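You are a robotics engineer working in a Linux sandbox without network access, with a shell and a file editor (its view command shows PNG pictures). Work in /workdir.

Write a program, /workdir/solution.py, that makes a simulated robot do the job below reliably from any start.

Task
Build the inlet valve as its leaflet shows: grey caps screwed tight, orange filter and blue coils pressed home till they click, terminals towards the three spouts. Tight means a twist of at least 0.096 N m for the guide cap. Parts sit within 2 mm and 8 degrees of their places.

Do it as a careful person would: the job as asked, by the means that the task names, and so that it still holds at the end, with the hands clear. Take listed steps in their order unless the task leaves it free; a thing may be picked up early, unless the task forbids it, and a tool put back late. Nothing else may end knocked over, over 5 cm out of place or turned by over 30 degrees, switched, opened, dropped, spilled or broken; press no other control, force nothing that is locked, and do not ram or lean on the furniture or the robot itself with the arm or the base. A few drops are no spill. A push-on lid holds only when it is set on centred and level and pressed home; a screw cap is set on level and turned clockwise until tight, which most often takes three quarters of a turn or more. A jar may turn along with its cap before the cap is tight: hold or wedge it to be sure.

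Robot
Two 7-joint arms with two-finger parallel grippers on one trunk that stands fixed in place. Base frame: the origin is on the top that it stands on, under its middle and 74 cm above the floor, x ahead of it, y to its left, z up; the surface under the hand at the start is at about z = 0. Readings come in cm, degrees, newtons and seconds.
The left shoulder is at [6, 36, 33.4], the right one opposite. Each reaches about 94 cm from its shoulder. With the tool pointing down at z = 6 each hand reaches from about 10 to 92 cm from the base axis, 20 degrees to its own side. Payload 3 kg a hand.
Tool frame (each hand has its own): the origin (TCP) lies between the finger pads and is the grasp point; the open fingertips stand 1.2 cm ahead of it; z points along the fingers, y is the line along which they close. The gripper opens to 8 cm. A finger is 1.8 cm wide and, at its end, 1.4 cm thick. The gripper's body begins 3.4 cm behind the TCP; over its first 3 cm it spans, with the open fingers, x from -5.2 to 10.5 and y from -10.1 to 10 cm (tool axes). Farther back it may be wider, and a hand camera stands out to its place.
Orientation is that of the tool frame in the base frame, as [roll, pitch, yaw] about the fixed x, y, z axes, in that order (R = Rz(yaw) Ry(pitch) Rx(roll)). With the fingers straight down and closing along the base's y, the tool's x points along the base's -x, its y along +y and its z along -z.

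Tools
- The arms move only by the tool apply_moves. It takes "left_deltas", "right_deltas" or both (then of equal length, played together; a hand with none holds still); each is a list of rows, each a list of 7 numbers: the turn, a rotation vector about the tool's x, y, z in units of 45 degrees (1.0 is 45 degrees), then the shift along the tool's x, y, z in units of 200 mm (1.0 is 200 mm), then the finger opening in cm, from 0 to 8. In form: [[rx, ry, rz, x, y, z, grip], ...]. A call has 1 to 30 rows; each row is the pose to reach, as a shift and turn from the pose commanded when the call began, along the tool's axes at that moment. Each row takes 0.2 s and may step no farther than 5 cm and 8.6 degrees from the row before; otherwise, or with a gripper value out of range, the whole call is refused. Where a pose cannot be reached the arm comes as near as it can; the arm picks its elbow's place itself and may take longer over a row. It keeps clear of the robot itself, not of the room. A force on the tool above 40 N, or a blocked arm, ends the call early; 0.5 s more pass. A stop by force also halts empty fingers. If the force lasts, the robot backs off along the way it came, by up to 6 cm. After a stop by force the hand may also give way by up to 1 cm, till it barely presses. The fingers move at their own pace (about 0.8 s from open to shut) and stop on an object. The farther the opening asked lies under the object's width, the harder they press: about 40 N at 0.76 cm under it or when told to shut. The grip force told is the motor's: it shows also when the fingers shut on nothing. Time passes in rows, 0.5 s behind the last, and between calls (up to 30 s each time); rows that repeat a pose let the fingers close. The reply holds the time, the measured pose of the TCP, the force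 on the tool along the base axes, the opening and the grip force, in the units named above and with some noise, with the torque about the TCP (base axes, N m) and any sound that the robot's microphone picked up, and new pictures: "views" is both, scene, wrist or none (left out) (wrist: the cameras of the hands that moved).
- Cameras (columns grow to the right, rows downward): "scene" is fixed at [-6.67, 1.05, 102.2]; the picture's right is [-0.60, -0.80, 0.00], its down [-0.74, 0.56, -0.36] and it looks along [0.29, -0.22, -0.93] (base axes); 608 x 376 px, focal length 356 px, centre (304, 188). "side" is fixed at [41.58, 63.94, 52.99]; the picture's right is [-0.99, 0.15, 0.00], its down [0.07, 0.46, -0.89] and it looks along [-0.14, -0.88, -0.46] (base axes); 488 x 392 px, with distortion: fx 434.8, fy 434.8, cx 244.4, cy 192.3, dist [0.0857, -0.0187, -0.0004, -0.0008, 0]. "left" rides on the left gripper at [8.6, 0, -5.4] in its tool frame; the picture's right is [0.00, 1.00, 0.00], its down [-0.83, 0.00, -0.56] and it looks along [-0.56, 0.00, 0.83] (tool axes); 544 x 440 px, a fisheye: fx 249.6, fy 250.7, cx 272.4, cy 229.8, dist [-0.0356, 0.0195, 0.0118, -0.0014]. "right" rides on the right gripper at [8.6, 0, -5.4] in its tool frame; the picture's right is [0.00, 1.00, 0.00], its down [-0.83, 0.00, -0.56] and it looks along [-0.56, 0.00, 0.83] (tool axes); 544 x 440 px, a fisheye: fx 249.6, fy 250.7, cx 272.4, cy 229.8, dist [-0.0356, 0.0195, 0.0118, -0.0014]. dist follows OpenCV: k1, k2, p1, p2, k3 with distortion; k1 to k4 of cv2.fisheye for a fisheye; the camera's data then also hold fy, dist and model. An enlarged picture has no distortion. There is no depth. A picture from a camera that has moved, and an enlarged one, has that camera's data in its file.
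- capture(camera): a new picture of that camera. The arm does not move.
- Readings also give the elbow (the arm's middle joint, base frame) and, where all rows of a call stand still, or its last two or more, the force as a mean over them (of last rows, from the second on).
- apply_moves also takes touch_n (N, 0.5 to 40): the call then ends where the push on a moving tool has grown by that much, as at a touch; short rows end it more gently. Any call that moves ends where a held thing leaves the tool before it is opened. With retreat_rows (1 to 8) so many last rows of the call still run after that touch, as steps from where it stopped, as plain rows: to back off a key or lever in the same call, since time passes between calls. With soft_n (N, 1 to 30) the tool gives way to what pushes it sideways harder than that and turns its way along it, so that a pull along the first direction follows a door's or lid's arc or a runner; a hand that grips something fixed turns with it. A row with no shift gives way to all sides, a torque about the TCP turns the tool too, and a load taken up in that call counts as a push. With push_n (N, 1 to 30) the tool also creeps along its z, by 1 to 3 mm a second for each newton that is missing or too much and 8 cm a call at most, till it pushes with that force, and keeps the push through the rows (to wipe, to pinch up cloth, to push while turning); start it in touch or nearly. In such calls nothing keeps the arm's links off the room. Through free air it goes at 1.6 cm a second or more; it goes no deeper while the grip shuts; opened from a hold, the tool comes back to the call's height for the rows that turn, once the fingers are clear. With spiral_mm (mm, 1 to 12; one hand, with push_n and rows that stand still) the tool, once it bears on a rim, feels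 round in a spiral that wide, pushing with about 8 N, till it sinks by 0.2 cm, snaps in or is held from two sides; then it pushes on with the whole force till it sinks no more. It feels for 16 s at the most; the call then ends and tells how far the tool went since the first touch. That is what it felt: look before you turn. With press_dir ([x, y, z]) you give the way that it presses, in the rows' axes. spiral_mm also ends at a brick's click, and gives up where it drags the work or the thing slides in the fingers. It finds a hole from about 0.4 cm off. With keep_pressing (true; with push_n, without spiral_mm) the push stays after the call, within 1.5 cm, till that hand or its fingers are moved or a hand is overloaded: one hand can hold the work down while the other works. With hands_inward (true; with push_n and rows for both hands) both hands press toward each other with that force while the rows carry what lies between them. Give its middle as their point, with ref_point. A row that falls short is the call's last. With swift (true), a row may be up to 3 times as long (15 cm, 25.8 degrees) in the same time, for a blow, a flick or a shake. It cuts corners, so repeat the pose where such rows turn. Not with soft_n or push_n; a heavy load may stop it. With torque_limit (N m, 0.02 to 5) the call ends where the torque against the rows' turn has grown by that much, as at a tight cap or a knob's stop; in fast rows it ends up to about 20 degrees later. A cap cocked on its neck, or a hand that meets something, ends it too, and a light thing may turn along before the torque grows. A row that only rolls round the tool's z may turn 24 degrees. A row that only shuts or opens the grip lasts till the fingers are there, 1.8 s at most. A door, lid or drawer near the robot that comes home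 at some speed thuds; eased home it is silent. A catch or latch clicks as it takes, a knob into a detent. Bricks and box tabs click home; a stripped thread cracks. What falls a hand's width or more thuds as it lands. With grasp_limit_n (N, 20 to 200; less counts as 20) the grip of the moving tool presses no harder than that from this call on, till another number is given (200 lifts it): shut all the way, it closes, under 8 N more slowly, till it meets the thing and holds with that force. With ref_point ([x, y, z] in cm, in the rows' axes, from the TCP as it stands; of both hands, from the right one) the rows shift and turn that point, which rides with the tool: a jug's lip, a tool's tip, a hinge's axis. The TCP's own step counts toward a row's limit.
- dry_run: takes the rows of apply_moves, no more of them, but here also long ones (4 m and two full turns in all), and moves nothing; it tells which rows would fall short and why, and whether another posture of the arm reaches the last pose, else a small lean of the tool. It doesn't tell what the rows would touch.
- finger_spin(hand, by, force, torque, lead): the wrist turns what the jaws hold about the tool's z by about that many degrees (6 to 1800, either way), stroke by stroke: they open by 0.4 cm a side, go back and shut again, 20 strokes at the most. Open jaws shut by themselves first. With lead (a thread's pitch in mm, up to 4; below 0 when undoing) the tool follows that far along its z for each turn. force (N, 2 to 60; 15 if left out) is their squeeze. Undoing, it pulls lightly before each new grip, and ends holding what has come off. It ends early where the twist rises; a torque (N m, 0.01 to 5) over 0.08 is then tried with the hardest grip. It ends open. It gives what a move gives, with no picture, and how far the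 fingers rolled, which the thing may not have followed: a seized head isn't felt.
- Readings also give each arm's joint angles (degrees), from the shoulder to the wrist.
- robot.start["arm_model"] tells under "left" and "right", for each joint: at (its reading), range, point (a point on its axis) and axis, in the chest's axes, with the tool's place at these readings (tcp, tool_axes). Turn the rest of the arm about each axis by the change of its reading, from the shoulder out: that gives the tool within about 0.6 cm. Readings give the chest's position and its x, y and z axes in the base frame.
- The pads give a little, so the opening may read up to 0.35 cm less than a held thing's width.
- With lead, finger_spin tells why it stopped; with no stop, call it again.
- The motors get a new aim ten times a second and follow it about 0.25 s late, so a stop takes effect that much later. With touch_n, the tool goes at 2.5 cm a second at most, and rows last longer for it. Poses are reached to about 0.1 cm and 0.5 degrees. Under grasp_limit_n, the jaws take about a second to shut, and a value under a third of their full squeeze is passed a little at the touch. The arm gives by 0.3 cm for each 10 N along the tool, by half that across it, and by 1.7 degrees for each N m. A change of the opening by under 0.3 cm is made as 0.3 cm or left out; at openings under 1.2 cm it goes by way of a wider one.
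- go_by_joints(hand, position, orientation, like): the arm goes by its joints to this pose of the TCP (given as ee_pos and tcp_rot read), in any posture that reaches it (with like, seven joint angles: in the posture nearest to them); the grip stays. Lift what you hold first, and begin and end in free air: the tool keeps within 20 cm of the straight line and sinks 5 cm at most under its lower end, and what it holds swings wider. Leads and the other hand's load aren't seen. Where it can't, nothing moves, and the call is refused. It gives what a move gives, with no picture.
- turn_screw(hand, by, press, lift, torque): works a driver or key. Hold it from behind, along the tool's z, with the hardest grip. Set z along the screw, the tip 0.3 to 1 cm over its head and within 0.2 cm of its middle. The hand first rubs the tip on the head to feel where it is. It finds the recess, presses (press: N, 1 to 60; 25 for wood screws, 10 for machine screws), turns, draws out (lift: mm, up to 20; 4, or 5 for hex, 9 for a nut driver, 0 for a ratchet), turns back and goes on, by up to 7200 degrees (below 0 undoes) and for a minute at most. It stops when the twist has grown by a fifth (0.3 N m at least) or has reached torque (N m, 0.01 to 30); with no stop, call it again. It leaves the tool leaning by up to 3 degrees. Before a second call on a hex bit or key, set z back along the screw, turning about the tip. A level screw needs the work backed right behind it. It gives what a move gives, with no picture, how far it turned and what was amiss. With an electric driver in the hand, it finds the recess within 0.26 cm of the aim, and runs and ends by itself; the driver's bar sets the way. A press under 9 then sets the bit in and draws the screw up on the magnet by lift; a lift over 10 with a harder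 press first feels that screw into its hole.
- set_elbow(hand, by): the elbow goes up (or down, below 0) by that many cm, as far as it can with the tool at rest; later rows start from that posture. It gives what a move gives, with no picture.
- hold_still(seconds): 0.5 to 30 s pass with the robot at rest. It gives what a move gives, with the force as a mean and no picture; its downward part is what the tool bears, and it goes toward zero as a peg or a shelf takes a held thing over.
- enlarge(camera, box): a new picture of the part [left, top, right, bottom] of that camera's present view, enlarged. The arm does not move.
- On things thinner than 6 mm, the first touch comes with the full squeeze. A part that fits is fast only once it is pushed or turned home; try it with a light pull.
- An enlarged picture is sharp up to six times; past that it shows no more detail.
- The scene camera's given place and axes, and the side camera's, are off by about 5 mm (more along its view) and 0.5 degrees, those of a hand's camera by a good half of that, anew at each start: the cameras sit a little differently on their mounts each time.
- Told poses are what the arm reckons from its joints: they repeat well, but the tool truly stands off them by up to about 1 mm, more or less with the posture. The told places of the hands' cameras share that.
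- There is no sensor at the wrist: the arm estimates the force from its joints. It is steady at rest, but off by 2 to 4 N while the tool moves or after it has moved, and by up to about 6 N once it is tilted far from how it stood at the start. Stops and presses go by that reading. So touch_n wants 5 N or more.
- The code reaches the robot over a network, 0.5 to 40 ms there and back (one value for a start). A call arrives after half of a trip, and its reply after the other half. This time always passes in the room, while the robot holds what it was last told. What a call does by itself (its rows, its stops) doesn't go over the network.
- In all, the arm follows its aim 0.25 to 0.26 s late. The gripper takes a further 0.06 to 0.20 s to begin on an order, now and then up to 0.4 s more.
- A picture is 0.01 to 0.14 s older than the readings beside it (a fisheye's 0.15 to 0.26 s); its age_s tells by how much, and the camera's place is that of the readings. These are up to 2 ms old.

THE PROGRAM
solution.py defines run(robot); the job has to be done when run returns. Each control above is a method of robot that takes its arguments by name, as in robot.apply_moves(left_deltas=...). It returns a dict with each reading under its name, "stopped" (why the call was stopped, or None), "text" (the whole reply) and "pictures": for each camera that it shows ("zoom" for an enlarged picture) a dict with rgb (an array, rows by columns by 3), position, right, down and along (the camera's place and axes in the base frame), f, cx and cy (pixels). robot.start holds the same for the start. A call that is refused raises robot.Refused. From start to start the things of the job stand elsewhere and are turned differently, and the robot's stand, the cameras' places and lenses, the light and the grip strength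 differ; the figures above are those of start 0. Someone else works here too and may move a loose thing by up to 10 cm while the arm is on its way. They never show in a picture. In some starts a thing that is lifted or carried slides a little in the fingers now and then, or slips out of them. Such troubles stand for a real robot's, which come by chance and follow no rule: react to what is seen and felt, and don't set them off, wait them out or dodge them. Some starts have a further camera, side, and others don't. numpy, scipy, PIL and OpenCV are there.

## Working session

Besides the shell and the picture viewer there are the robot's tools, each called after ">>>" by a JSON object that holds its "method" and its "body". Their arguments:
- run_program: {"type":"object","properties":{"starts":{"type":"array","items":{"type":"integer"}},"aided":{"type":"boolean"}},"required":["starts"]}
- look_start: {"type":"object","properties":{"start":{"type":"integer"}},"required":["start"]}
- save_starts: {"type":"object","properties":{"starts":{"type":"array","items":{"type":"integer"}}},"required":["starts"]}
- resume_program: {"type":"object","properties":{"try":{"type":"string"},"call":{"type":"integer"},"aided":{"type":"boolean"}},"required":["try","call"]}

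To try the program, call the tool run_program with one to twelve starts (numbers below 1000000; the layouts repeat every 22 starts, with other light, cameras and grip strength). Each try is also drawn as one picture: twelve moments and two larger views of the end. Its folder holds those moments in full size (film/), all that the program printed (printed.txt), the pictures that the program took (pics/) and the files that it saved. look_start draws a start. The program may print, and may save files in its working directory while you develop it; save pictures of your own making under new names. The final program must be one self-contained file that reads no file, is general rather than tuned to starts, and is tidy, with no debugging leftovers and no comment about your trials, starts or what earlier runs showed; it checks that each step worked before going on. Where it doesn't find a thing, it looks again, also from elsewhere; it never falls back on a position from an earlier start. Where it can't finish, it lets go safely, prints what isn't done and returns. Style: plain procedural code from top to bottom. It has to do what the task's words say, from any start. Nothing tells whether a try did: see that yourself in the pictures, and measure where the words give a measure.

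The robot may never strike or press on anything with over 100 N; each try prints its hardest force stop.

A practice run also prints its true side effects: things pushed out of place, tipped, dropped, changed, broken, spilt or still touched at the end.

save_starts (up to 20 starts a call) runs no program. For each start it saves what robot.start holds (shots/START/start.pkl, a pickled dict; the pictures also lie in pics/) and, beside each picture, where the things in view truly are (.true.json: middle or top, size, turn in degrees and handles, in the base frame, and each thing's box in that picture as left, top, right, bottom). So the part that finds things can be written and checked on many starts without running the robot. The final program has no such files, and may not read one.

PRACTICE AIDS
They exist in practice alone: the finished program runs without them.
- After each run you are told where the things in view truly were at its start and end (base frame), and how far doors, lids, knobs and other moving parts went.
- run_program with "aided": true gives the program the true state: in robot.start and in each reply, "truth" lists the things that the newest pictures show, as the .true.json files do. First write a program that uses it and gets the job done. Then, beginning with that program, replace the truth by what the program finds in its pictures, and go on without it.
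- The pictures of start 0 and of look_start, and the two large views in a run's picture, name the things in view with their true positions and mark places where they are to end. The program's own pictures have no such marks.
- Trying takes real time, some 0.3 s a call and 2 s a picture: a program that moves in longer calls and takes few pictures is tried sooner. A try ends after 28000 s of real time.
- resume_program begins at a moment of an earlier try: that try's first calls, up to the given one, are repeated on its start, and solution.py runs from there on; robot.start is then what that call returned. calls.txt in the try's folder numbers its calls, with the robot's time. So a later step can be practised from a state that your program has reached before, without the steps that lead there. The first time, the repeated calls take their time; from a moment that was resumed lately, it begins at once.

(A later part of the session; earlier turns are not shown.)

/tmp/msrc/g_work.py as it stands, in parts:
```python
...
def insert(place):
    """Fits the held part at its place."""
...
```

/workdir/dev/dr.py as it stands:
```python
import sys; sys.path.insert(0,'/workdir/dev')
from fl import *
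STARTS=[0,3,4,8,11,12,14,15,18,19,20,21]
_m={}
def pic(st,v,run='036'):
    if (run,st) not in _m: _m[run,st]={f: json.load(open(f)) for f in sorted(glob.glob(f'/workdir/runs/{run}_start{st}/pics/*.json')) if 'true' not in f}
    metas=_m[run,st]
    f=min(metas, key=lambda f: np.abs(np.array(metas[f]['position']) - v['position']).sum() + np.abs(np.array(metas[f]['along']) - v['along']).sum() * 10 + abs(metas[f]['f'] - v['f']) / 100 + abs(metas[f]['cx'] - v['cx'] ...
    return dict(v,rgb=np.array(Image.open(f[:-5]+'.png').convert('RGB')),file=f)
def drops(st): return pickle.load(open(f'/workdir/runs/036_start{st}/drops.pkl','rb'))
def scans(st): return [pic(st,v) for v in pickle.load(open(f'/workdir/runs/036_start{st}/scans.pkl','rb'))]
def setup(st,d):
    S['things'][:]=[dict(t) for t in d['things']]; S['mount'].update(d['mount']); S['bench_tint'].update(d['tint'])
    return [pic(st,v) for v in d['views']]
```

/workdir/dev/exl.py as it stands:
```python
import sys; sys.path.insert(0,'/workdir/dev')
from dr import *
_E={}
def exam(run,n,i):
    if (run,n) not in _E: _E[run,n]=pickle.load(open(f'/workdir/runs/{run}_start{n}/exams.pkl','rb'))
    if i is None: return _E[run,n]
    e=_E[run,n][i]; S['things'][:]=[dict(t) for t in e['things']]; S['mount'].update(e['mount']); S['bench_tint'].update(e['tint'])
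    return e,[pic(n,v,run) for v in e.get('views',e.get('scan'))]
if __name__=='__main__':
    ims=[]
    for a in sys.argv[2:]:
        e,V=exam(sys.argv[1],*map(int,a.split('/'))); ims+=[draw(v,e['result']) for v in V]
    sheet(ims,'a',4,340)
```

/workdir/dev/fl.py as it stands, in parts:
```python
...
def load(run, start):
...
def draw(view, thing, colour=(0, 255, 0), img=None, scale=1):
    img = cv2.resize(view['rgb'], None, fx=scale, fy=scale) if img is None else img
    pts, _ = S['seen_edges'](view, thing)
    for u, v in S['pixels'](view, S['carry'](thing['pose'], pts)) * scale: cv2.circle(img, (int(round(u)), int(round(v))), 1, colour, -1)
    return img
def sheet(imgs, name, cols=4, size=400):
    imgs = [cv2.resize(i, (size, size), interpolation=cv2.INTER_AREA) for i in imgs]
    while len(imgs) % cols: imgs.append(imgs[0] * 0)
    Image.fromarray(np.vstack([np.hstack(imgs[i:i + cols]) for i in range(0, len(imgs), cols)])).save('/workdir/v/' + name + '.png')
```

```bash
cd /workdir; grep -n "^!!\|^END\|EXAM" runs/042_start27/log.txt | cut -c1-200 | head -40; n=$(grep -n "not at its place" runs/042_start27/log.txt | head -1 | cut -d: -f1); sed -n "$((n-14)),$((n+12))p" runs/042_start27/log.txt | cut -c1-230; grep -h "^END" runs/042_start*/log.txt | cut -c1-260
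```

```text
487:!! a plunger is not at its place
507:EXAM[0] plunger n1 share 0.49 at [ 30.97 -33.7    5.15] tilt 0 True TRUE [31.0, -33.5, 5.2] tilt 0 yaw 135.0 1s
514:EXAM[2] plunger n7 share 0.41 at [ 49.23 -35.79   0.33] tilt 90 True TRUE [31.0, -33.5, 5.2] tilt 0 yaw 135.0 6s
524:EXAM[5] plunger n14 share 0.24 at [28.9  -9.55  0.98] tilt 86 True TRUE [31.0, -28.2, 5.2] tilt 0 yaw 59.0 10s
528:EXAM[6] plunger n14 share 0.29 at [ 23.73 -11.     0.43] tilt 90 True TRUE [31.0, -28.2, 5.2] tilt 0 yaw 59.0 11s
532:EXAM[7] plunger n14 share 0.17 at [ 33.86 -12.39   1.12] tilt 83 True TRUE [31.0, -28.2, 5.2] tilt 0 yaw 59.0 12s
539:EXAM[9] plunger n1 share -0.18 at [ 33.55 -10.97   2.14] tilt 9 True TRUE [31.0, -28.2, 5.2] tilt 0 yaw 59.0 0s
543:EXAM[10] plunger n1 share -0.17 at [ 29.36 -10.97   2.15] tilt 9 True TRUE [31.0, -28.2, 5.2] tilt 0 yaw 59.0 0s
547:EXAM[11] plunger n1 share -0.23 at [ 25.16 -10.98   2.22] tilt 9 True TRUE [31.0, -28.2, 5.2] tilt 0 yaw 59.0 1s
561:EXAM[16] plunger n7 share 0.07 at [49.75  8.65  0.32] tilt 90 True TRUE [31.0, -28.2, 5.2] tilt 0 yaw 59.0 6s
566:EXAM[17] plunger n7 share 0.18 at [28.87  8.67  0.33] tilt 90 True TRUE [31.0, -28.2, 5.2] tilt 0 yaw 59.0 5s
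570:EXAM[18] plunger n7 share 0.11 at [24.47  7.74  0.32] tilt 90 True TRUE [31.0, -28.2, 5.2] tilt 0 yaw 59.0 4s
576:EXAM[20] plunger n7 share 0.16 at [32.52  9.39  0.33] tilt 90 True TRUE [31.0, -28.2, 5.2] tilt 0 yaw 59.0 5s
580:EXAM[21] plunger n34 share 0.33 at [17.86 14.47  2.72] tilt 97 True TRUE [31.0, -28.2, 5.2] tilt 0 yaw 59.0 15s
585:EXAM[22] plunger n7 share 0.10 at [49.24 18.33  1.12] tilt 129 True TRUE [31.0, -28.2, 5.2] tilt 0 yaw 59.0 4s
586:!! a plunger is nowhere to be seen
593:EXAM[23] plunger n1 share 0.57 at [ 30.97 -33.7    5.22] tilt 0 True TRUE [31.0, -33.5, 5.2] tilt 0 yaw 135.0 1s
600:EXAM[25] plunger n7 share 0.41 at [ 49.33 -35.81   0.34] tilt 90 True TRUE [31.0, -33.5, 5.2] tilt 0 yaw 135.0 4s
610:EXAM[28] plunger n14 share 0.27 at [ 23.73 -11.01   0.43] tilt 90 True TRUE [31.0, -28.2, 5.2] tilt 0 yaw 59.0 7s
614:EXAM[29] plunger n14 share 0.22 at [28.35 -9.55  0.99] tilt 88 True TRUE [31.0, -28.2, 5.2] tilt 0 yaw 59.0 5s
618:EXAM[30] plunger n14 share 0.16 at [ 33.86 -12.37   1.16] tilt 83 True TRUE [31.0, -28.2, 5.2] tilt 0 yaw 59.0 9s
625:EXAM[32] plunger n1 share -0.20 at [ 33.57 -10.97   2.12] tilt 10 True TRUE [31.0, -28.2, 5.2] tilt 0 yaw 59.0 0s
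629:EXAM[33] plunger n1 share -0.23 at [ 29.35 -10.97   2.22] tilt 9 True TRUE [31.0, -28.2, 5.2] tilt 0 yaw 59.0 0s
633:EXAM[34] plunger n1 share -0.22 at [ 25.17 -10.99   2.14] tilt 9 True TRUE [31.0, -28.2, 5.2] tilt 0 yaw 59.0 0s
647:EXAM[39] plunger n7 share 0.06 at [49.68  8.61  0.32] tilt 90 True TRUE [31.0, -28.2, 5.2] tilt 0 yaw 59.0 5s
652:EXAM[40] plunger n7 share 0.13 at [28.58  8.86  0.32] tilt 90 True TRUE [31.0, -28.2, 5.2] tilt 0 yaw 59.0 5s
656:EXAM[41] plunger n7 share 0.15 at [32.02  8.01  0.33] tilt 90 True TRUE [31.0, -28.2, 5.2] tilt 0 yaw 59.0 5s
663:EXAM[43] plunger n34 share 0.42 at [18.29 14.25  2.83] tilt 89 True TRUE [31.0, -28.2, 5.2] tilt 0 yaw 59.0 20s
668:EXAM[44] plunger n7 share 0.25 at [48.89 18.14  0.32] tilt 90 True TRUE [31.0, -28.2, 5.2] tilt 0 yaw 59.0 6s
673:EXAM[45] plunger n7 share 0.17 at [33.23 14.25  0.32] tilt 90 True TRUE [31.0, -28.2, 5.2] tilt 0 yaw 59.0 4s
674:!! a plunger is nowhere to be seen
679:EXAM[46] plunger n1 share 0.37 at [ 30.96 -33.66   5.18] tilt 0 True TRUE [31.0, -33.5, 5.2] tilt 0 yaw 135.0 1s
686:EXAM[48] plunger n7 share 0.36 at [ 49.27 -34.94   0.32] tilt 90 True TRUE [31.0, -33.5, 5.2] tilt 0 yaw 135.0 6s
693:EXAM[50] plunger n7 share 0.41 at [ 49.43 -36.08   0.35] tilt 90 True TRUE [31.0, -33.5, 5.2] tilt 0 yaw 135.0 5s
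700:EXAM[52] plunger n14 share 0.29 at [29.69 -9.74  0.38] tilt 91 True TRUE [31.0, -28.2, 5.2] tilt 0 yaw 59.0 6s
704:EXAM[53] plunger n14 share 0.24 at [ 23.74 -11.02   0.39] tilt 90 True TRUE [31.0, -28.2, 5.2] tilt 0 yaw 59.0 11s
708:EXAM[54] plunger n14 share 0.32 at [33.67 -9.77  0.31] tilt 89 True TRUE [31.0, -28.2, 5.2] tilt 0 yaw 59.0 12s
716:EXAM[56] plunger n7 share 0.24 at [31.46 25.8   0.32] tilt 90 True TRUE [31.0, -28.2, 5.2] tilt 0 yaw 59.0 7s
721:EXAM[57] plunger n7 share 0.08 at [59.02 18.84  0.54] tilt 76 True TRUE [31.0, -28.2, 5.2] tilt 0 yaw 59.0 9s
726:EXAM[58] plunger n1 share -0.22 at [ 33.82 -11.21   2.22] tilt 9 True TRUE [31.0, -28.2, 5.2] tilt 0 yaw 59.0 1s
  #442 729s ap r n3 {'touch_n': 8} [ 41.64 -50.99   4.21] q[-123  -45  115  149   80   40   89] F[0.8, 1.1, 2.4] op 2.77 0.0
  #443 730s ap r n4 {'touch_n': 8} [ 41.72 -51.1    3.79] q[-124  -45  116  148   81   40   88] F[0.6, 1.1, 2.0] op 2.77 0.0
  #444 731s ap r n1 {'grasp_limit_n': 200} [ 41.73 -51.06   3.8 ] q[-124  -45  116  149   81   40   88] F[0.3, 1.1, 2.3] op 1.09 35.0
  #445 732s ap r n2 {'touch_n': 15} [ 41.66 -51.07   5.75] q[-120  -43  112  150   77   40   90] F[0.0, 0.4, 1.2] op 1.09 35.6
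  #446 734s ap r n3  [ 41.66 -51.05  14.02] q[-102  -41   88  154   62   48  100] F[-0.2, 0.5, 1.2] op 1.09 34.6
 fit[100] look_at_held cap share 0.65 at [ 41.63 -51.13  12.54] tilt 1.1 moved [-0.01  0.06  0.01] [ 0.47 -1.24  0.01] TRUE [41.7, -51.0, 12.6] tilt 0 yaw -138.0
STEP #448
INSERT ('cap', 0.0, 0.0) #448
  #449 REFUSED go_by_joints was refused: it found no way there; nothing moved [-62.  12.  76. 153. 153. -26.  23.]
  #450 739s go r dq 2  [ 47.98 -45.03  17.26] q[-81 -13  82 153 108   9  60] F[0.1, -0.4, 0.4] op 1.09 35.3
  #451 REFUSED go_by_joints was refused: it found no way there; nothing moved [-62.  12.  76. 153. 153. -26.  23.]
  #452 740s go r dq 4  [ 41.86 -40.84  14.13] q[-68  -1  75 154 128  -8  44] F[1.5, -0.5, 1.8] op 1.09 35.4
  #453 742s go r dq 1  [ 31.03 -33.58  11.97] q[-62  12  76 153 152 -26  24] F[0.9, 0.2, 1.0] op 1.09 34.7
 fit[101] check_fitted plunger share 0.35 at [ 31.   -33.64   5.1 ] tilt 0.7 moved [ 0.04 -0.07 -0.1 ] [-0.68  0.34 -0.01] TRUE [31.0, -33.5, 5.2] tilt 0 yaw 135.0
!! a plunger is not at its place
STEP #456
PUT cap at [ 39. -50.   0.] lean 0 tilt 0 cost 6.3 goal z 3.80 #456
  #457 REFUSED go_by_joints was refused: it found no way there; nothing moved [-96. -44.  84. 158.  64.  50.  53.]
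  #458 REFUSED go_by_joints was refused: it found no way there; nothing moved [-79. -16.  80. 156. 108.  12.  39.]
  #459 746s go r dq 5  [ 40.98 -40.7   13.65] q[-66  -2  73 155 129  -7  32] F[-0.9, 0.5, 1.5] op 1.09 34.8
  #460 747s go r dq 2  [ 46.33 -44.42  16.31] q[-78 -14  80 156 109  11  37] F[-0.6, -0.7, 0.2] op 1.09 35.0
  #461 749s go r dq 3  [ 38.94 -49.97  13.98] q[-95 -41  84 159  62  48  54] F[0.8, 0.0, 1.3] op 1.09 35.2
  #462 753s ap r n9 {'touch_n': 8} [ 39.09 -49.94   5.79] q[-117  -39  111  155   78   37   45] F[0.7, 0.7, 3.0] op 1.09 34.9
 fit[102] look_at_held cap share 0.75 at [ 39.09 -49.99   4.3 ] tilt 1.5 moved [-0.    0.03  0.02] [ 0.01 -1.36  0.  ] TRUE [39.1, -49.9, 4.3] tilt 0 yaw -93.0
  #465 758s ap r n16 {'touch_n': 6} [ 39.05 -49.93   3.8 ] q[-121  -41  116  153   83   36   41] F[1.0, 0.9, 3.4] op 1.09 34.1 stopped in row 16 (right hand): TOUCH
  #466 759s ap r n1  [ 39.05 -49.94   3.79] q[-122  -41  116  153   83   37   41] F[0.9, 1.2, 3.1] op 1.79 0.2
  #467 760s ap r n1  [ 39.05 -49.94   3.79] q[-122  -41  116  153   83   37   41] F[0.9, 1.2, 3.1] op 4.6 0.1
END 1296s real 3122 cpu 282 rss 253 {'command': 5, 'draw_map': 5, 'route': 3, 'search': 68, 'fit': 48, 'take_stock': 76, 'plan_fetch': 87, 'plan_put_down': 32, 'plan_direct': 30, 'plan_fitting': 3}
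END 1402s real 3082 cpu 238 rss 247 {'command': 5, 'draw_map': 6, 'route': 2, 'search': 65, 'fit': 51, 'take_stock': 74, 'plan_fetch': 46, 'plan_direct': 30, 'plan_fitting': 3, 'plan_put_down': 29}
END 5228s real 8821 cpu 2478 rss 540 {'command': 25, 'draw_map': 33, 'route': 16, 'search': 527, 'fit': 1258, 'take_stock': 89, 'plan_fetch': 177, 'plan_fitting': 20, 'plan_direct': 29, 'plan_put_down': 29}
END 1476s real 3393 cpu 267 rss 244 {'command': 5, 'draw_map': 5, 'route': 4, 'search': 73, 'fit': 47, 'take_stock': 82, 'plan_fetch': 49, 'plan_fitting': 35, 'plan_direct': 46, 'plan_put_down': 33}
END 1409s real 3393 cpu 275 rss 232 {'command': 5, 'draw_map': 5, 'route': 3, 'search': 70, 'fit': 47, 'take_stock': 80, 'plan_fetch': 84, 'plan_fitting': 3, 'plan_direct': 26, 'plan_put_down': 39}
END 1463s real 3306 cpu 251 rss 254 {'command': 5, 'draw_map': 6, 'route': 6, 'search': 68, 'fit': 69, 'take_stock': 77, 'plan_fetch': 41, 'plan_fitting': 4, 'plan_direct': 28, 'plan_put_down': 27}
END 1648s real 3642 cpu 322 rss 259 {'command': 6, 'draw_map': 6, 'route': 4, 'search': 74, 'fit': 60, 'take_stock': 76, 'plan_fetch': 99, 'plan_direct': 32, 'plan_fitting': 4, 'plan_put_down': 47}
END 1459s real 3670 cpu 365 rss 268 {'command': 5, 'draw_map': 6, 'route': 6, 'search': 73, 'fit': 50, 'take_stock': 80, 'plan_fetch': 142, 'plan_put_down': 33, 'plan_fitting': 28, 'plan_direct': 38}
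END 1451s real 3208 cpu 235 rss 242 {'command': 5, 'draw_map': 5, 'route': 3, 'search': 68, 'fit': 51, 'take_stock': 77, 'plan_fetch': 50, 'plan_direct': 26, 'plan_fitting': 3, 'plan_put_down': 30}
END 1414s real 3357 cpu 291 rss 256 {'command': 5, 'draw_map': 6, 'route': 3, 'search': 70, 'fit': 53, 'take_stock': 78, 'plan_fetch': 86, 'plan_put_down': 56, 'plan_fitting': 4, 'plan_direct': 21}
END 1394s real 3489 cpu 305 rss 244 {'command': 5, 'draw_map': 5, 'route': 3, 'search': 65, 'fit': 44, 'take_stock': 75, 'plan_fetch': 124, 'plan_put_down': 45, 'plan_fitting': 6, 'plan_direct': 20}
END 1582s real 3760 cpu 417 rss 258 {'command': 5, 'draw_map': 5, 'route': 5, 'search': 51, 'fit': 54, 'take_stock': 58, 'plan_fetch': 231, 'plan_fitting': 5, 'plan_direct': 28, 'plan_put_down': 37}
```

```bash
cd /workdir && for k in plunger diaphragm; do echo $k; grep -h "check_fitted $k" runs/042_start*/log.txt runs/035_start*/log.txt | awk '{print $5}' | sort -n | head -24 | tr '\n' ' '; grep -h "check_fitted $k" runs/042_start*/log.txt runs/035_start*/log.txt | wc -l; done; grep -h "check_fitted plunger" runs/042_start27/log.txt | cut -c1-130; for w in "look_at " "seen_shift " "look_at_held "; do for k in filter diaphragm plunger cap coil valve; do echo -n "$w$k: "; grep -h "] $w$k" runs/042_start*/log.txt | awk '{print $5}' | sort -n | head -14 | tr '\n' ' '; echo; done; done; cat > /tmp/d27.py <<'EOF'
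import sys; sys.path.insert(0,'/workdir/dev')
from exl import *
recs,get=load('042',27); ims=[]
for i,r in enumerate(recs):
    if r['who']=='check_fitted' and r['kind']=='plunger':
        r=get(i); ims.append(draw(r['views'][0],dict(kind='plunger',pose=r['end'])))
for i in (0,23):
    e,V=exam('042',27,i); ims+=[draw(v,e['result']) for v in V]
sheet(ims,'a',4,380)
EOF
python /tmp/d27.py
```

```text
plunger
0.35 0.49 0.49 0.53 0.54 0.55 0.63 0.63 0.63 0.67 0.68 0.68 0.68 0.68 0.70 0.70 0.70 0.70 0.70 0.71 0.71 0.71 0.72 0.72 127
diaphragm
0.67 0.70 0.80 0.82 0.82 0.84 0.84 0.84 0.84 0.84 0.85 0.85 0.85 0.85 0.86 0.86 0.86 0.86 0.86 0.86 0.86 0.87 0.87 0.87 133
 fit[83] check_fitted plunger share 0.85 at [ 30.97 -33.57   5.19] tilt 0.9 moved [-0.   -0.01 -0.01] [0.78 0.02 0.  ] TRUE [31.0,
 fit[89] check_fitted plunger share 0.83 at [ 30.96 -28.36   5.12] tilt 0.1 moved [ 0.05  0.02 -0.08] [ 0.01 -0.02 -0.01] TRUE [31
 fit[95] check_fitted plunger share 0.76 at [ 30.94 -38.79   5.17] tilt 0.4 moved [-0.    0.01 -0.05] [ 0.36 -0.01 -0.01] TRUE [31
 fit[101] check_fitted plunger share 0.35 at [ 31.   -33.64   5.1 ] tilt 0.7 moved [ 0.04 -0.07 -0.1 ] [-0.68  0.34 -0.01] TRUE [3
look_at filter: 0.30 0.39 0.57 0.61 0.62 0.63 0.75 0.79 0.80 0.82 0.83 0.85 0.85 0.87 
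look_at diaphragm: 0.85 0.87 0.87 0.87 0.87 0.88 0.88 0.89 0.89 0.89 0.89 0.89 0.90 0.90 
look_at plunger: 0.72 0.76 0.77 0.78 0.78 0.79 0.79 0.80 0.80 0.81 0.81 0.81 0.81 0.82 
look_at cap: 0.04 0.06 0.13 0.14 0.19 0.20 0.22 0.26 0.27 0.29 0.30 0.31 0.31 0.38 
look_at coil: 0.74 0.76 0.78 0.78 0.78 0.78 0.80 0.80 0.81 0.81 0.81 0.81 0.82 0.82 
look_at valve: 
seen_shift filter: 
seen_shift diaphragm: 0.65 0.73 0.73 0.76 0.76 0.76 0.77 0.77 0.78 0.79 0.79 0.79 0.80 0.80 
seen_shift plunger: 
seen_shift cap: 0.65 0.69 0.71 0.72 0.72 0.73 0.75 0.75 0.77 0.77 0.77 0.79 0.79 0.81 
seen_shift coil: 
seen_shift valve: 0.37 0.42 0.51 0.64 0.64 0.64 0.66 0.66 0.67 0.67 0.67 0.68 0.69 0.69 
look_at_held filter: 0.37 0.38 0.70 0.72 0.73 0.74 0.75 0.78 0.79 0.80 0.81 0.81 0.82 0.83 
look_at_held diaphragm: 0.62 0.64 0.66 0.66 0.66 0.68 0.68 0.69 0.69 0.69 0.69 0.69 0.69 0.69 
look_at_held plunger: 0.29 0.29 0.41 0.42 0.46 0.47 0.48 0.49 0.51 0.52 0.52 0.53 0.56 0.57 
look_at_held cap: 0.07 0.07 0.08 0.09 0.12 0.15 0.18 0.19 0.19 0.20 0.22 0.22 0.23 0.23 
look_at_held coil: 0.37 0.37 0.40 0.40 0.41 0.41 0.44 0.44 0.46 0.48 0.48 0.50 0.50 0.72 
look_at_held valve: 
```

View /workdir/v/a.png

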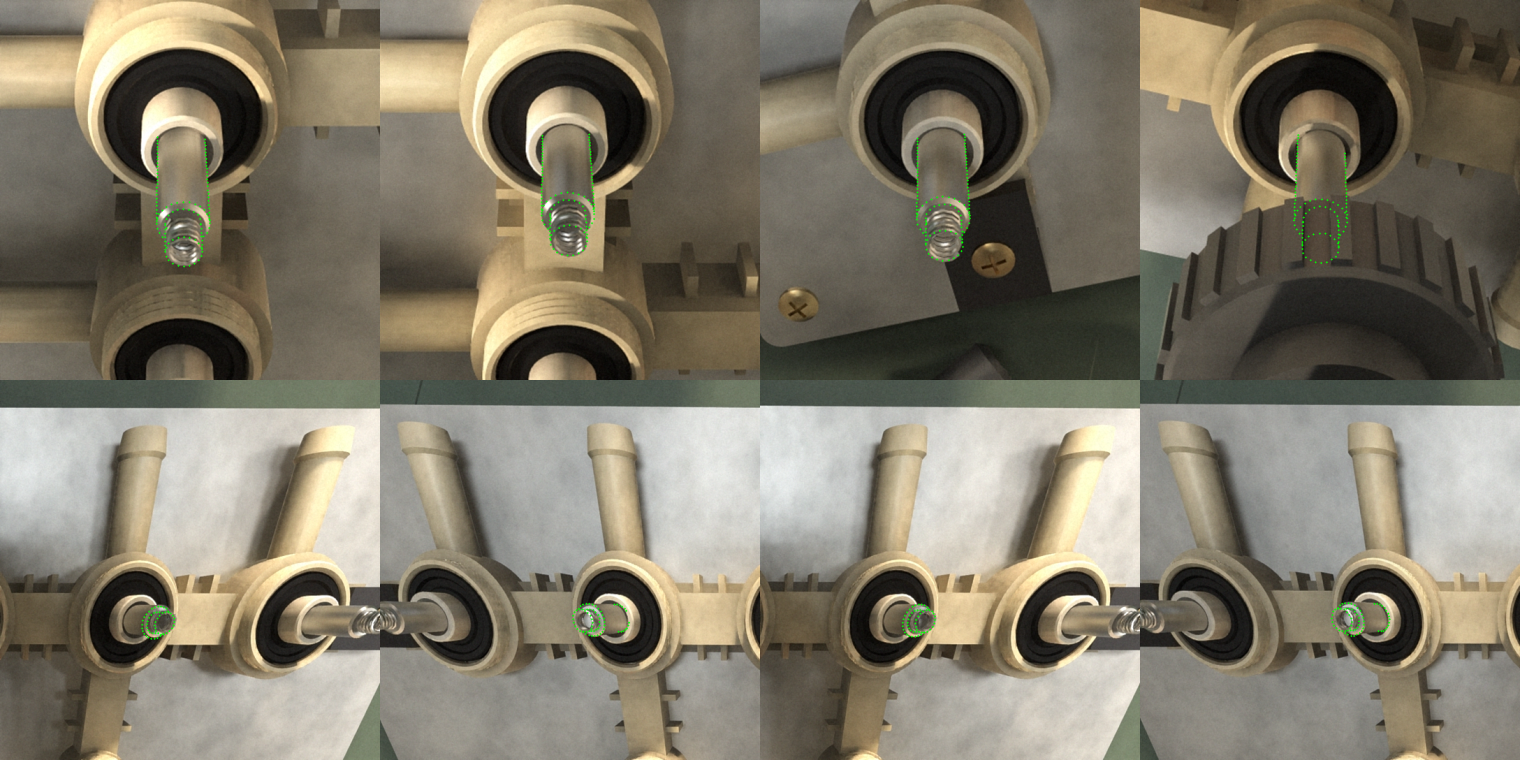

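```bash
cd /workdir && wc -l src/*.py && cat src/d_vision.py
```

```text
   334 src/a_geometry.py
   367 src/b_motion.py
    57 src/c_camera.py
   285 src/d_vision.py
   175 src/e_survey.py
   353 src/f_plan.py
   144 src/f_seek.py
   463 src/g_work.py
  2178 total


# ---------------------------------------------------------------- colours and edges

def tints(view):
    """For each pixel its brightness, how green and how warm it is, all as logarithms."""
    red, green, blue = np.moveaxis(np.log(cv2.GaussianBlur(view["rgb"].astype(np.float32), (0, 0), 1.2) + 4), -1, 0)
    return green, green - (red + blue) / 2, (red - blue) / 2


def learn_bench_tint(view):
    """Takes the tint of the bench from a wide view: it is the greenest of the common ones."""
    bright, green, warm = tints(view)
    green = np.where(bright > 3.4, green, -1)
    levels = np.arange(-0.1, 0.3, 0.005)
    shares = np.array([np.mean(np.abs(green - level) < 0.015) for level in levels])
    common = (shares == ndimage.maximum_filter1d(shares, 9)) & (shares > 0.08 * shares.max())
    chosen = np.abs(green - levels[common].max()) < 0.04
    bench_tint[view["hand"]] = np.median(green[chosen]), np.median(warm[chosen])


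def above(values, limit, softness):
    return 0.5 + 0.5 * np.tanh((values - limit) / softness)


def colour_map(view, colour):
    """How much each pixel looks like a colour; PLAIN is anything but the bench."""
    if "colours" not in view:
        bright, green, warm = tints(view)
        warm = warm - bench_tint[view["hand"]][1]
        green = green - bench_tint[view["hand"]][0] - 0.1 * warm
        blue, reddish = above(-warm, 0.17, 0.05), above(warm, 0.26, 0.04)
        pale = (1 - blue) * (1 - reddish)
        top = pale * above(-np.abs(green - 0.02), -0.07, 0.02) * above(bright, 3.0, 0.2)
        share = cv2.blur(top, (91, 91)) + 1e-3
        bright = bright - (cv2.blur(top * bright, (91, 91)) + 1e-3 * np.median(bright)) / share
        orange = reddish * above(-green, 0.14, 0.05)
        light = above(bright, 0.4, 0.15)
        maps = [1 - top, (pale - top) * (1 - light), (1 - top) * above(-bright, 0.35, 0.2),
                (pale - top) * above(bright, 0.15, 0.15), orange, blue, reddish - orange, top]
        view["colours"] = [(255 * layer).astype(np.uint8) for layer in maps]
    return view["colours"][colour] / np.float32(255)


def painted_over(mask, view, covered, line):
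    """A picture's mask, set wherever it shows these things and in a line of some width around each."""
    for thing in covered:
        hull = cv2.convexHull(pixels(view, carry(thing["pose"], HULLS[thing["kind"]])).round().astype(np.int32))
        cv2.fillConvexPoly(mask, hull, 1)
        cv2.polylines(mask, [hull], True, 1, line)
    return mask


def changes_in(view, earlier):
    """A picture in which the fixtures and foreign things of an earlier one from the same place count as bench."""
    camera, (rows, columns) = camera_of(view), np.indices(view["rgb"].shape[:2])
    rays = np.dstack([columns - view["cx"], rows - view["cy"], np.full(rows.shape, view["f"])]) @ camera[:3, :3].T
    places = pixels(earlier, camera[:3, 3] - rays * camera[2, 3] / rays[..., 2:])
    free = painted_over((colour_map(earlier, BENCH) > 0.5).astype(np.uint8), earlier, bench["laid out"], 15)
    before, free = sample(earlier["rgb"], places), sample(cv2.erode(free, np.ones((7, 7))), places) > 0
    covered, near = cv2.erode(before.max(-1), np.ones((7, 7))) > 0, np.ones((3, 3))
    new, old = (np.log(cv2.GaussianBlur(rgb.astype(np.float32), (0, 0), 1) + 12) for rgb in (view["rgb"], before))
    new -= cv2.medianBlur(np.clip(128 + 100 * (new - old) * covered[..., None], 0, 255).astype(np.uint8), 101) / 100 - 1.28
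    change = covered * above(norm(new - np.clip(new, cv2.erode(old, near), cv2.dilate(old, near)), axis=-1), 0.18, 0.08)
    maps = [change * np.maximum(colour_map(view, colour), 0.3) for colour in range(BENCH)] + [1 - change]
    return dict(view, colours=[(255 * np.where(free, colour_map(view, colour), layer)).astype(np.uint8)
                               for colour, layer in enumerate(maps)])


def slopes(view, scale, blur):
    """The picture's gradients across and down, for brightness and tint."""
    small = cv2.resize(view["rgb"].astype(np.float32), None, fx=scale, fy=scale, interpolation=cv2.INTER_AREA)
    logs = np.log(cv2.GaussianBlur(small, (0, 0), blur) + 12)
    mean = logs.mean(-1, keepdims=True)
    mixed = mean + 2.5 * (logs - mean)
    return cv2.Sobel(mixed, -1, 1, 0, scale=1 / 8), cv2.Sobel(mixed, -1, 0, 1, scale=1 / 8)


def edge_maps(view, scale):
    """How plainly an edge passes near each pixel, for eight directions."""
    across, down = slopes(view, scale, 0.6)
    xx, xy, yy = dot(across, across), dot(across, down), dot(down, down)
    total = xx + yy + 2 * np.median(xx + yy) + 0.04 ** 2
    maps = [np.maximum((xx - yy) * np.cos(a) + 2 * xy * np.sin(a), 0) / total for a in np.arange(8) * np.pi / 4]
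    return np.stack([cv2.GaussianBlur(layer.astype(np.float32) ** 2, (0, 0), 0.7) for layer in maps])


# ---------------------------------------------------------------- what a thing looks like

def hidden(points, eye, solids):
    """Which points the solids hide from the eye."""
    ways, gone = unit(eye - points), np.full(len(points), 0.04)
    covered, open_rays = np.zeros(len(points), bool), np.arange(len(points))
    for least_step in np.linspace(0.04, 0.35, 36):
        if not len(open_rays):
            break
        gaps = distances(solids, points[open_rays] + gone[open_rays, None] * ways[open_rays]).min(-1)
        covered[open_rays] = gaps < -0.012
        gone[open_rays] += np.maximum(gaps, least_step)
        open_rays = open_rays[(gaps >= -0.012) & (gone[open_rays] < 12)]
    return covered


def outline(kind, eye, spacing):
    """The points and directions of the edges that are seen of a thing from a place in its own frame."""
    solids = SHAPES[kind][SHAPES[kind][:, 8] < ROUGH]
    rows = [edges_of(solids, spacing)]
    for x, y, hx, hy, radius, _, foot, top, _ in solids:
        away = np.hypot(eye[0] - x, eye[1] - y)
        if 0 < radius < away:
            for a in np.arctan2(eye[1] - y, eye[0] - x) + np.array([-1, 1]) * np.arccos(radius / away):
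                c, s = np.cos(a), np.sin(a)
                rows.append([(x + radius * c + hx * np.sign(c), y + radius * s + hy * np.sign(s), z, 0, 0, 1)
                             for z in spread(foot, top, spacing)])
    rows = np.vstack(rows)
    rows = rows[np.abs(dot(rows[:, 3:], unit(eye - rows[:, :3]))) < 0.93]
    rows = rows[~hidden(rows[:, :3], eye, SHAPES[kind])]
    return rows[:, :3], rows[:, 3:]


@lru_cache(maxsize=1000)
def template(kind, eye):
    """A thing as seen from a place: its outline, and points of its faces and around it with their colours."""
    eye, size = np.array(eye), RADII[kind]
    toward = unit(MIDDLES[kind] - eye)
    side = unit(np.cross(toward, (0.3, 0.5, 0.81)))
    grid = np.linspace(-1.3 * size, 1.3 * size, 22)
    plane = (MIDDLES[kind] + grid[:, None, None] * side + grid[:, None] * np.cross(toward, side)).reshape(-1, 3)
    ways = unit(plane - eye)
    points, nearest = plane - 1.3 * size * ways, np.full(len(plane), np.inf)
    for _ in range(20):
        gaps = distances(SHAPES[kind], points)
        nearest = np.minimum(nearest, gaps.min(1))
        points = points + ways * np.clip(gaps.min(1), 0, size)[:, None]
    face, ring = nearest < 0.03, (nearest > 0.08 * size) & (nearest < 0.3 * size)
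    colours = np.concatenate([SHAPES[kind][gaps.argmin(1)[face], 8] % ROUGH, np.full(ring.sum(), BENCH)])
    weights = np.concatenate([np.full(face.sum(), 0.35 / face.sum()), np.full(ring.sum(), 0.25 / ring.sum())])
    return *outline(kind, eye, 0.12 * np.sqrt(size) + 0.02 * size), np.vstack([points[face], plane[ring]]), colours, weights


def attitudes_of(*rests):
    """For each tilt about y, roll about the thing's axis, range of yaw and handicap: the attitudes."""
    return [(turn(Z, yaw) @ turn(Y, tilt) @ turn(Z, roll), handicap)
            for tilt, roll, yaws, handicap in rests for yaw in range(0, yaws, 10)]


RESTS = {"filter": attitudes_of((0, 0, 180, 0), (109, 0, 360, 0.05), (127, 90, 360, 0.05),
                                *[(79, roll, 360, 0.05) for roll in (0, 45, 90, 135)]),
         "diaphragm": attitudes_of((0, 0, 1, 0), (121, 0, 360, 0.05), (180, 0, 1, 0.05)),
         "plunger": attitudes_of((0, 0, 1, 0.05), (90, 0, 360, 0.05)),
         "cap": attitudes_of((0, 0, 1, 0), (110.5, 0, 360, 0), (95, 0, 360, 0.02)),
         "coil": attitudes_of((0, 0, 360, 0), (90, 90, 360, 0.05), (90, -90, 360, 0.05), (90, 180, 360, 0.05)),
         "rack": [(turn(Z, yaw), 0) for yaw in range(-90, 90, 5)],
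         "valve": [(turn(Z, yaw), 0) for yaw in range(0, 360, 4)]}
PROPPED = attitudes_of(*[(tilt, 0, 360, 0.08) for tilt in (20, 40, 60, 75, 105, 135, 155)], (180, 0, 360, 0.08))


def normals_of(view, points, ways):
    """Where edge points show in a picture, and the directions across the edge there."""
    places = pixels(view, points)
    along = unit(pixels(view, points + 0.01 * ways) - places)
    return places, np.column_stack([along[:, 1], -along[:, 0]])


def matches(view, kind, place, radius, attitudes):
    """For each attitude the score and pose of the best match for a thing on the bench near a place, the best first."""
    eye = camera_of(view)[:3, 3]
    place = np.array([place[0], place[1], HALVES[kind].min()])
    rate = (pixels(view, place + np.array([X, Y])) - pixels(view, place)).T
    zoom = np.sqrt(abs(np.linalg.det(rate)))
    scale = min(1.0, round(16 / np.sqrt(RADII[kind]) / zoom, 1) or 0.1)
    half = int(radius * zoom * scale) + 1
    colours = [cv2.resize(colour_map(view, colour), None, fx=scale, fy=scale, interpolation=cv2.INTER_AREA)
               for colour in range(ROUGH)]
    padded = np.pad(np.vstack([colours, edge_maps(view, scale)]), [(0, 0)] + [(2 * half + 1, 2 * half + 1)] * 2)
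    windows = np.lib.stride_tricks.sliding_window_view(padded, (2 * half + 1, 2 * half + 1), axis=(1, 2))
    results = []
    for attitude, handicap in attitudes:
        frame = resting(kind, attitude, place)
        towards = unit(carry(inv(frame), eye) - MIDDLES[kind])
        seen_from = MIDDLES[kind] + unit(np.round(towards * min(7, 14 / RADII[kind]))) * 2 ** (round(2 * np.log2(norm(eye - place))) / 2)
        points, ways, faces, colours, weights = template(kind, tuple(seen_from))
        places, normals = normals_of(view, carry(frame, points), ways @ frame[:3, :3].T)
        layers = np.concatenate([8 + np.round(np.arctan2(normals[:, 1], normals[:, 0]) * 8 / np.pi) % 8, colours])
        places = (np.vstack([places, pixels(view, carry(frame, faces))]) + 0.5) * scale + half + 1
        u, v = np.clip(places, 0, np.array(windows.shape[2:0:-1]) - 1).astype(int).T
        weights = np.concatenate([np.full(len(points), 0.6 / len(points)), weights]).astype(np.float32)
        scores = np.tensordot(weights, windows[layers.astype(int), v, u], 1) - handicap
        shift = (np.array(np.unravel_index(scores.argmax(), scores.shape))[::-1] - half) / scale
        results.append((scores.max(), pose((*np.linalg.solve(rate, shift), 0)) @ frame))
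    return sorted(results, key=lambda result: -result[0])


def search(view, kind, place, radius):
    """The score and pose of the best match for a thing that rests on the bench within a radius of a place."""
    return matches(view, kind, place, radius, RESTS[kind])[0]


# ---------------------------------------------------------------- fitting a thing to its edges

def edge_offsets(view, places, normals, width):
    """How far along each normal the likeliest edge lies, and how much it is trusted."""
    offsets = np.linspace(-2.5, 2.5, 41) * width
    along = np.column_stack([-normals[:, 1], normals[:, 0]])
    probes = places[:, None] + offsets[:, None] * normals[:, None]
    found = sum(sample(view["slopes"], probes + step * along[:, None]) for step in (-2, 0, 2)) / 3
    across, down = found[..., :3], found[..., 3:]
    strength = norm(across * normals[:, None, :1] + down * normals[:, None, 1:], axis=-1)
    aslant = norm(across * along[:, None, :1] + down * along[:, None, 1:], axis=-1)
    before, here, after = strength[:, :-2], strength[:, 1:-1], strength[:, 2:]
    plain = (here > before) & (here >= after) & (here > 2 * aslant[:, 1:-1]) & (here > view["grain"])
    appeal = plain * np.sqrt(here) * np.exp(-0.5 * (offsets[1:-1] / width) ** 2)
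    chosen = np.arange(len(places)), appeal.argmax(1)
    peak = 0.5 * (before - after)[chosen] / np.minimum((before - 2 * here + after)[chosen], -1e-9)
    trust = plain[chosen] * np.minimum(1, here[chosen] / (5 * view["grain"]))
    return offsets[1:-1][chosen[1]] + np.clip(peak, -1, 1) * width / 8, trust


def seen_edges(view, thing):
    """The edges of a thing that a picture shows, with the gripper and the things around it in the way."""
    eye, kind = camera_of(view)[:3, 3], thing["kind"]
    points, ways = outline(kind, carry(inv(thing["pose"]), eye), 0.07 * np.sqrt(RADII[kind]))
    placed = carry(thing["pose"], points)
    places = pixels(view, placed)
    shown = ((places > 3) & (places < np.array(view["rgb"].shape[1::-1]) - 4)).all(1)
    covers = [(hand_solids(view["opening"])[:7], view["tool"])] + [
        (SHAPES[near["kind"]], near["pose"]) for near in things
        if near is not thing and norm(middle(near) - middle(thing)) < RADII[kind] + RADII[near["kind"]] + 2]
    for solids, frame in covers:
        shown[shown] = ~hidden(carry(inv(frame), placed[shown]), carry(inv(frame), eye), solids)
    return points[shown], ways[shown]


def small_change(values):
    return pose(values[:3]) @ turn(values[3:], 1)


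def fit(views, thing, leeways, widths=(0.2, 0.12, 0.07, 0.04, 0.03), axes=np.eye(3), camera_leeways=(0,) * 6):
    """Moves a thing's pose onto its edges in the pictures and tells what share of them is then met.

    The leeways are how far it is likely to be off in shift and turn along the given axes. With camera
    leeways the mount of the camera is fitted too.
    """
    hand, pivot = views[0]["hand"], pose(middle(thing), axes)
    local, first_mount = inv(pivot) @ thing["pose"], mount[hand]
    sizes = np.array([*leeways, *camera_leeways], float)
    steps = 0.01 * np.diag(sizes)[sizes > 0]
    values = np.zeros(len(sizes))
    views = [dict(view, slopes=np.dstack(slopes(view, 1, 1.2))) for view in views]
    views = [dict(view, grain=2 * np.median(norm(view["slopes"], axis=-1)) + 0.004) for view in views]

    def placed(trial):
        return pivot @ small_change(trial[:6]) @ local, first_mount @ small_change(trial[6:])

    for number, width in enumerate(widths):
        if number % 3 == 0:
            edges = [seen_edges(view, thing) for view in views]
        for _ in range(3):
            trials = [placed(values + step) for step in steps]
            rates, misses, trusts = [], [], []
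            for view, (points, ways) in zip(views, edges):
                zoom = view["f"] / norm(pivot[:3, 3] - view["told"][:3, 3])
                band = max(width * zoom, 1.2)
                places, normals = normals_of(view, carry(thing["pose"], points), ways @ thing["pose"][:3, :3].T)
                offsets, trust = edge_offsets(view, places, normals, band)
                rates.append(np.transpose([dot(pixels(view, carry(frame, points), view["told"] @ lens) - places, normals)
                                           for frame, lens in trials]) / (0.01 * band))
                misses.append(offsets / band)
                trusts.append(trust)
            rates, misses, trusts = map(np.concatenate, (rates, misses, trusts))
            weighted = rates.T * 0.3 * trusts / (1 + (misses / 0.7) ** 2)
            values = values + 100 * steps.T @ np.linalg.solve(weighted @ rates + np.eye(len(steps)),
                                                              weighted @ misses - values[sizes > 0] / sizes[sizes > 0])
            thing["pose"], mount[hand] = placed(values)
    return np.sum((trusts > 0) & (np.abs(misses) < 1.3)) / (len(misses) + 5)


def best_fit(view, thing, shifts, leeways, **options):
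    """The share and the pose of the best of the fits that begin with the thing shifted so; the first is favoured."""
    first, results = thing["pose"], []
    for shift in shifts:
        thing["pose"] = pose(shift) @ first
        results.append((fit([view], thing, leeways, **options), thing["pose"]))
    thing["pose"] = first
    return max(results, key=lambda result: result[0] - 0.1 * norm(result[1][:3, 3] - first[:3, 3]))
```

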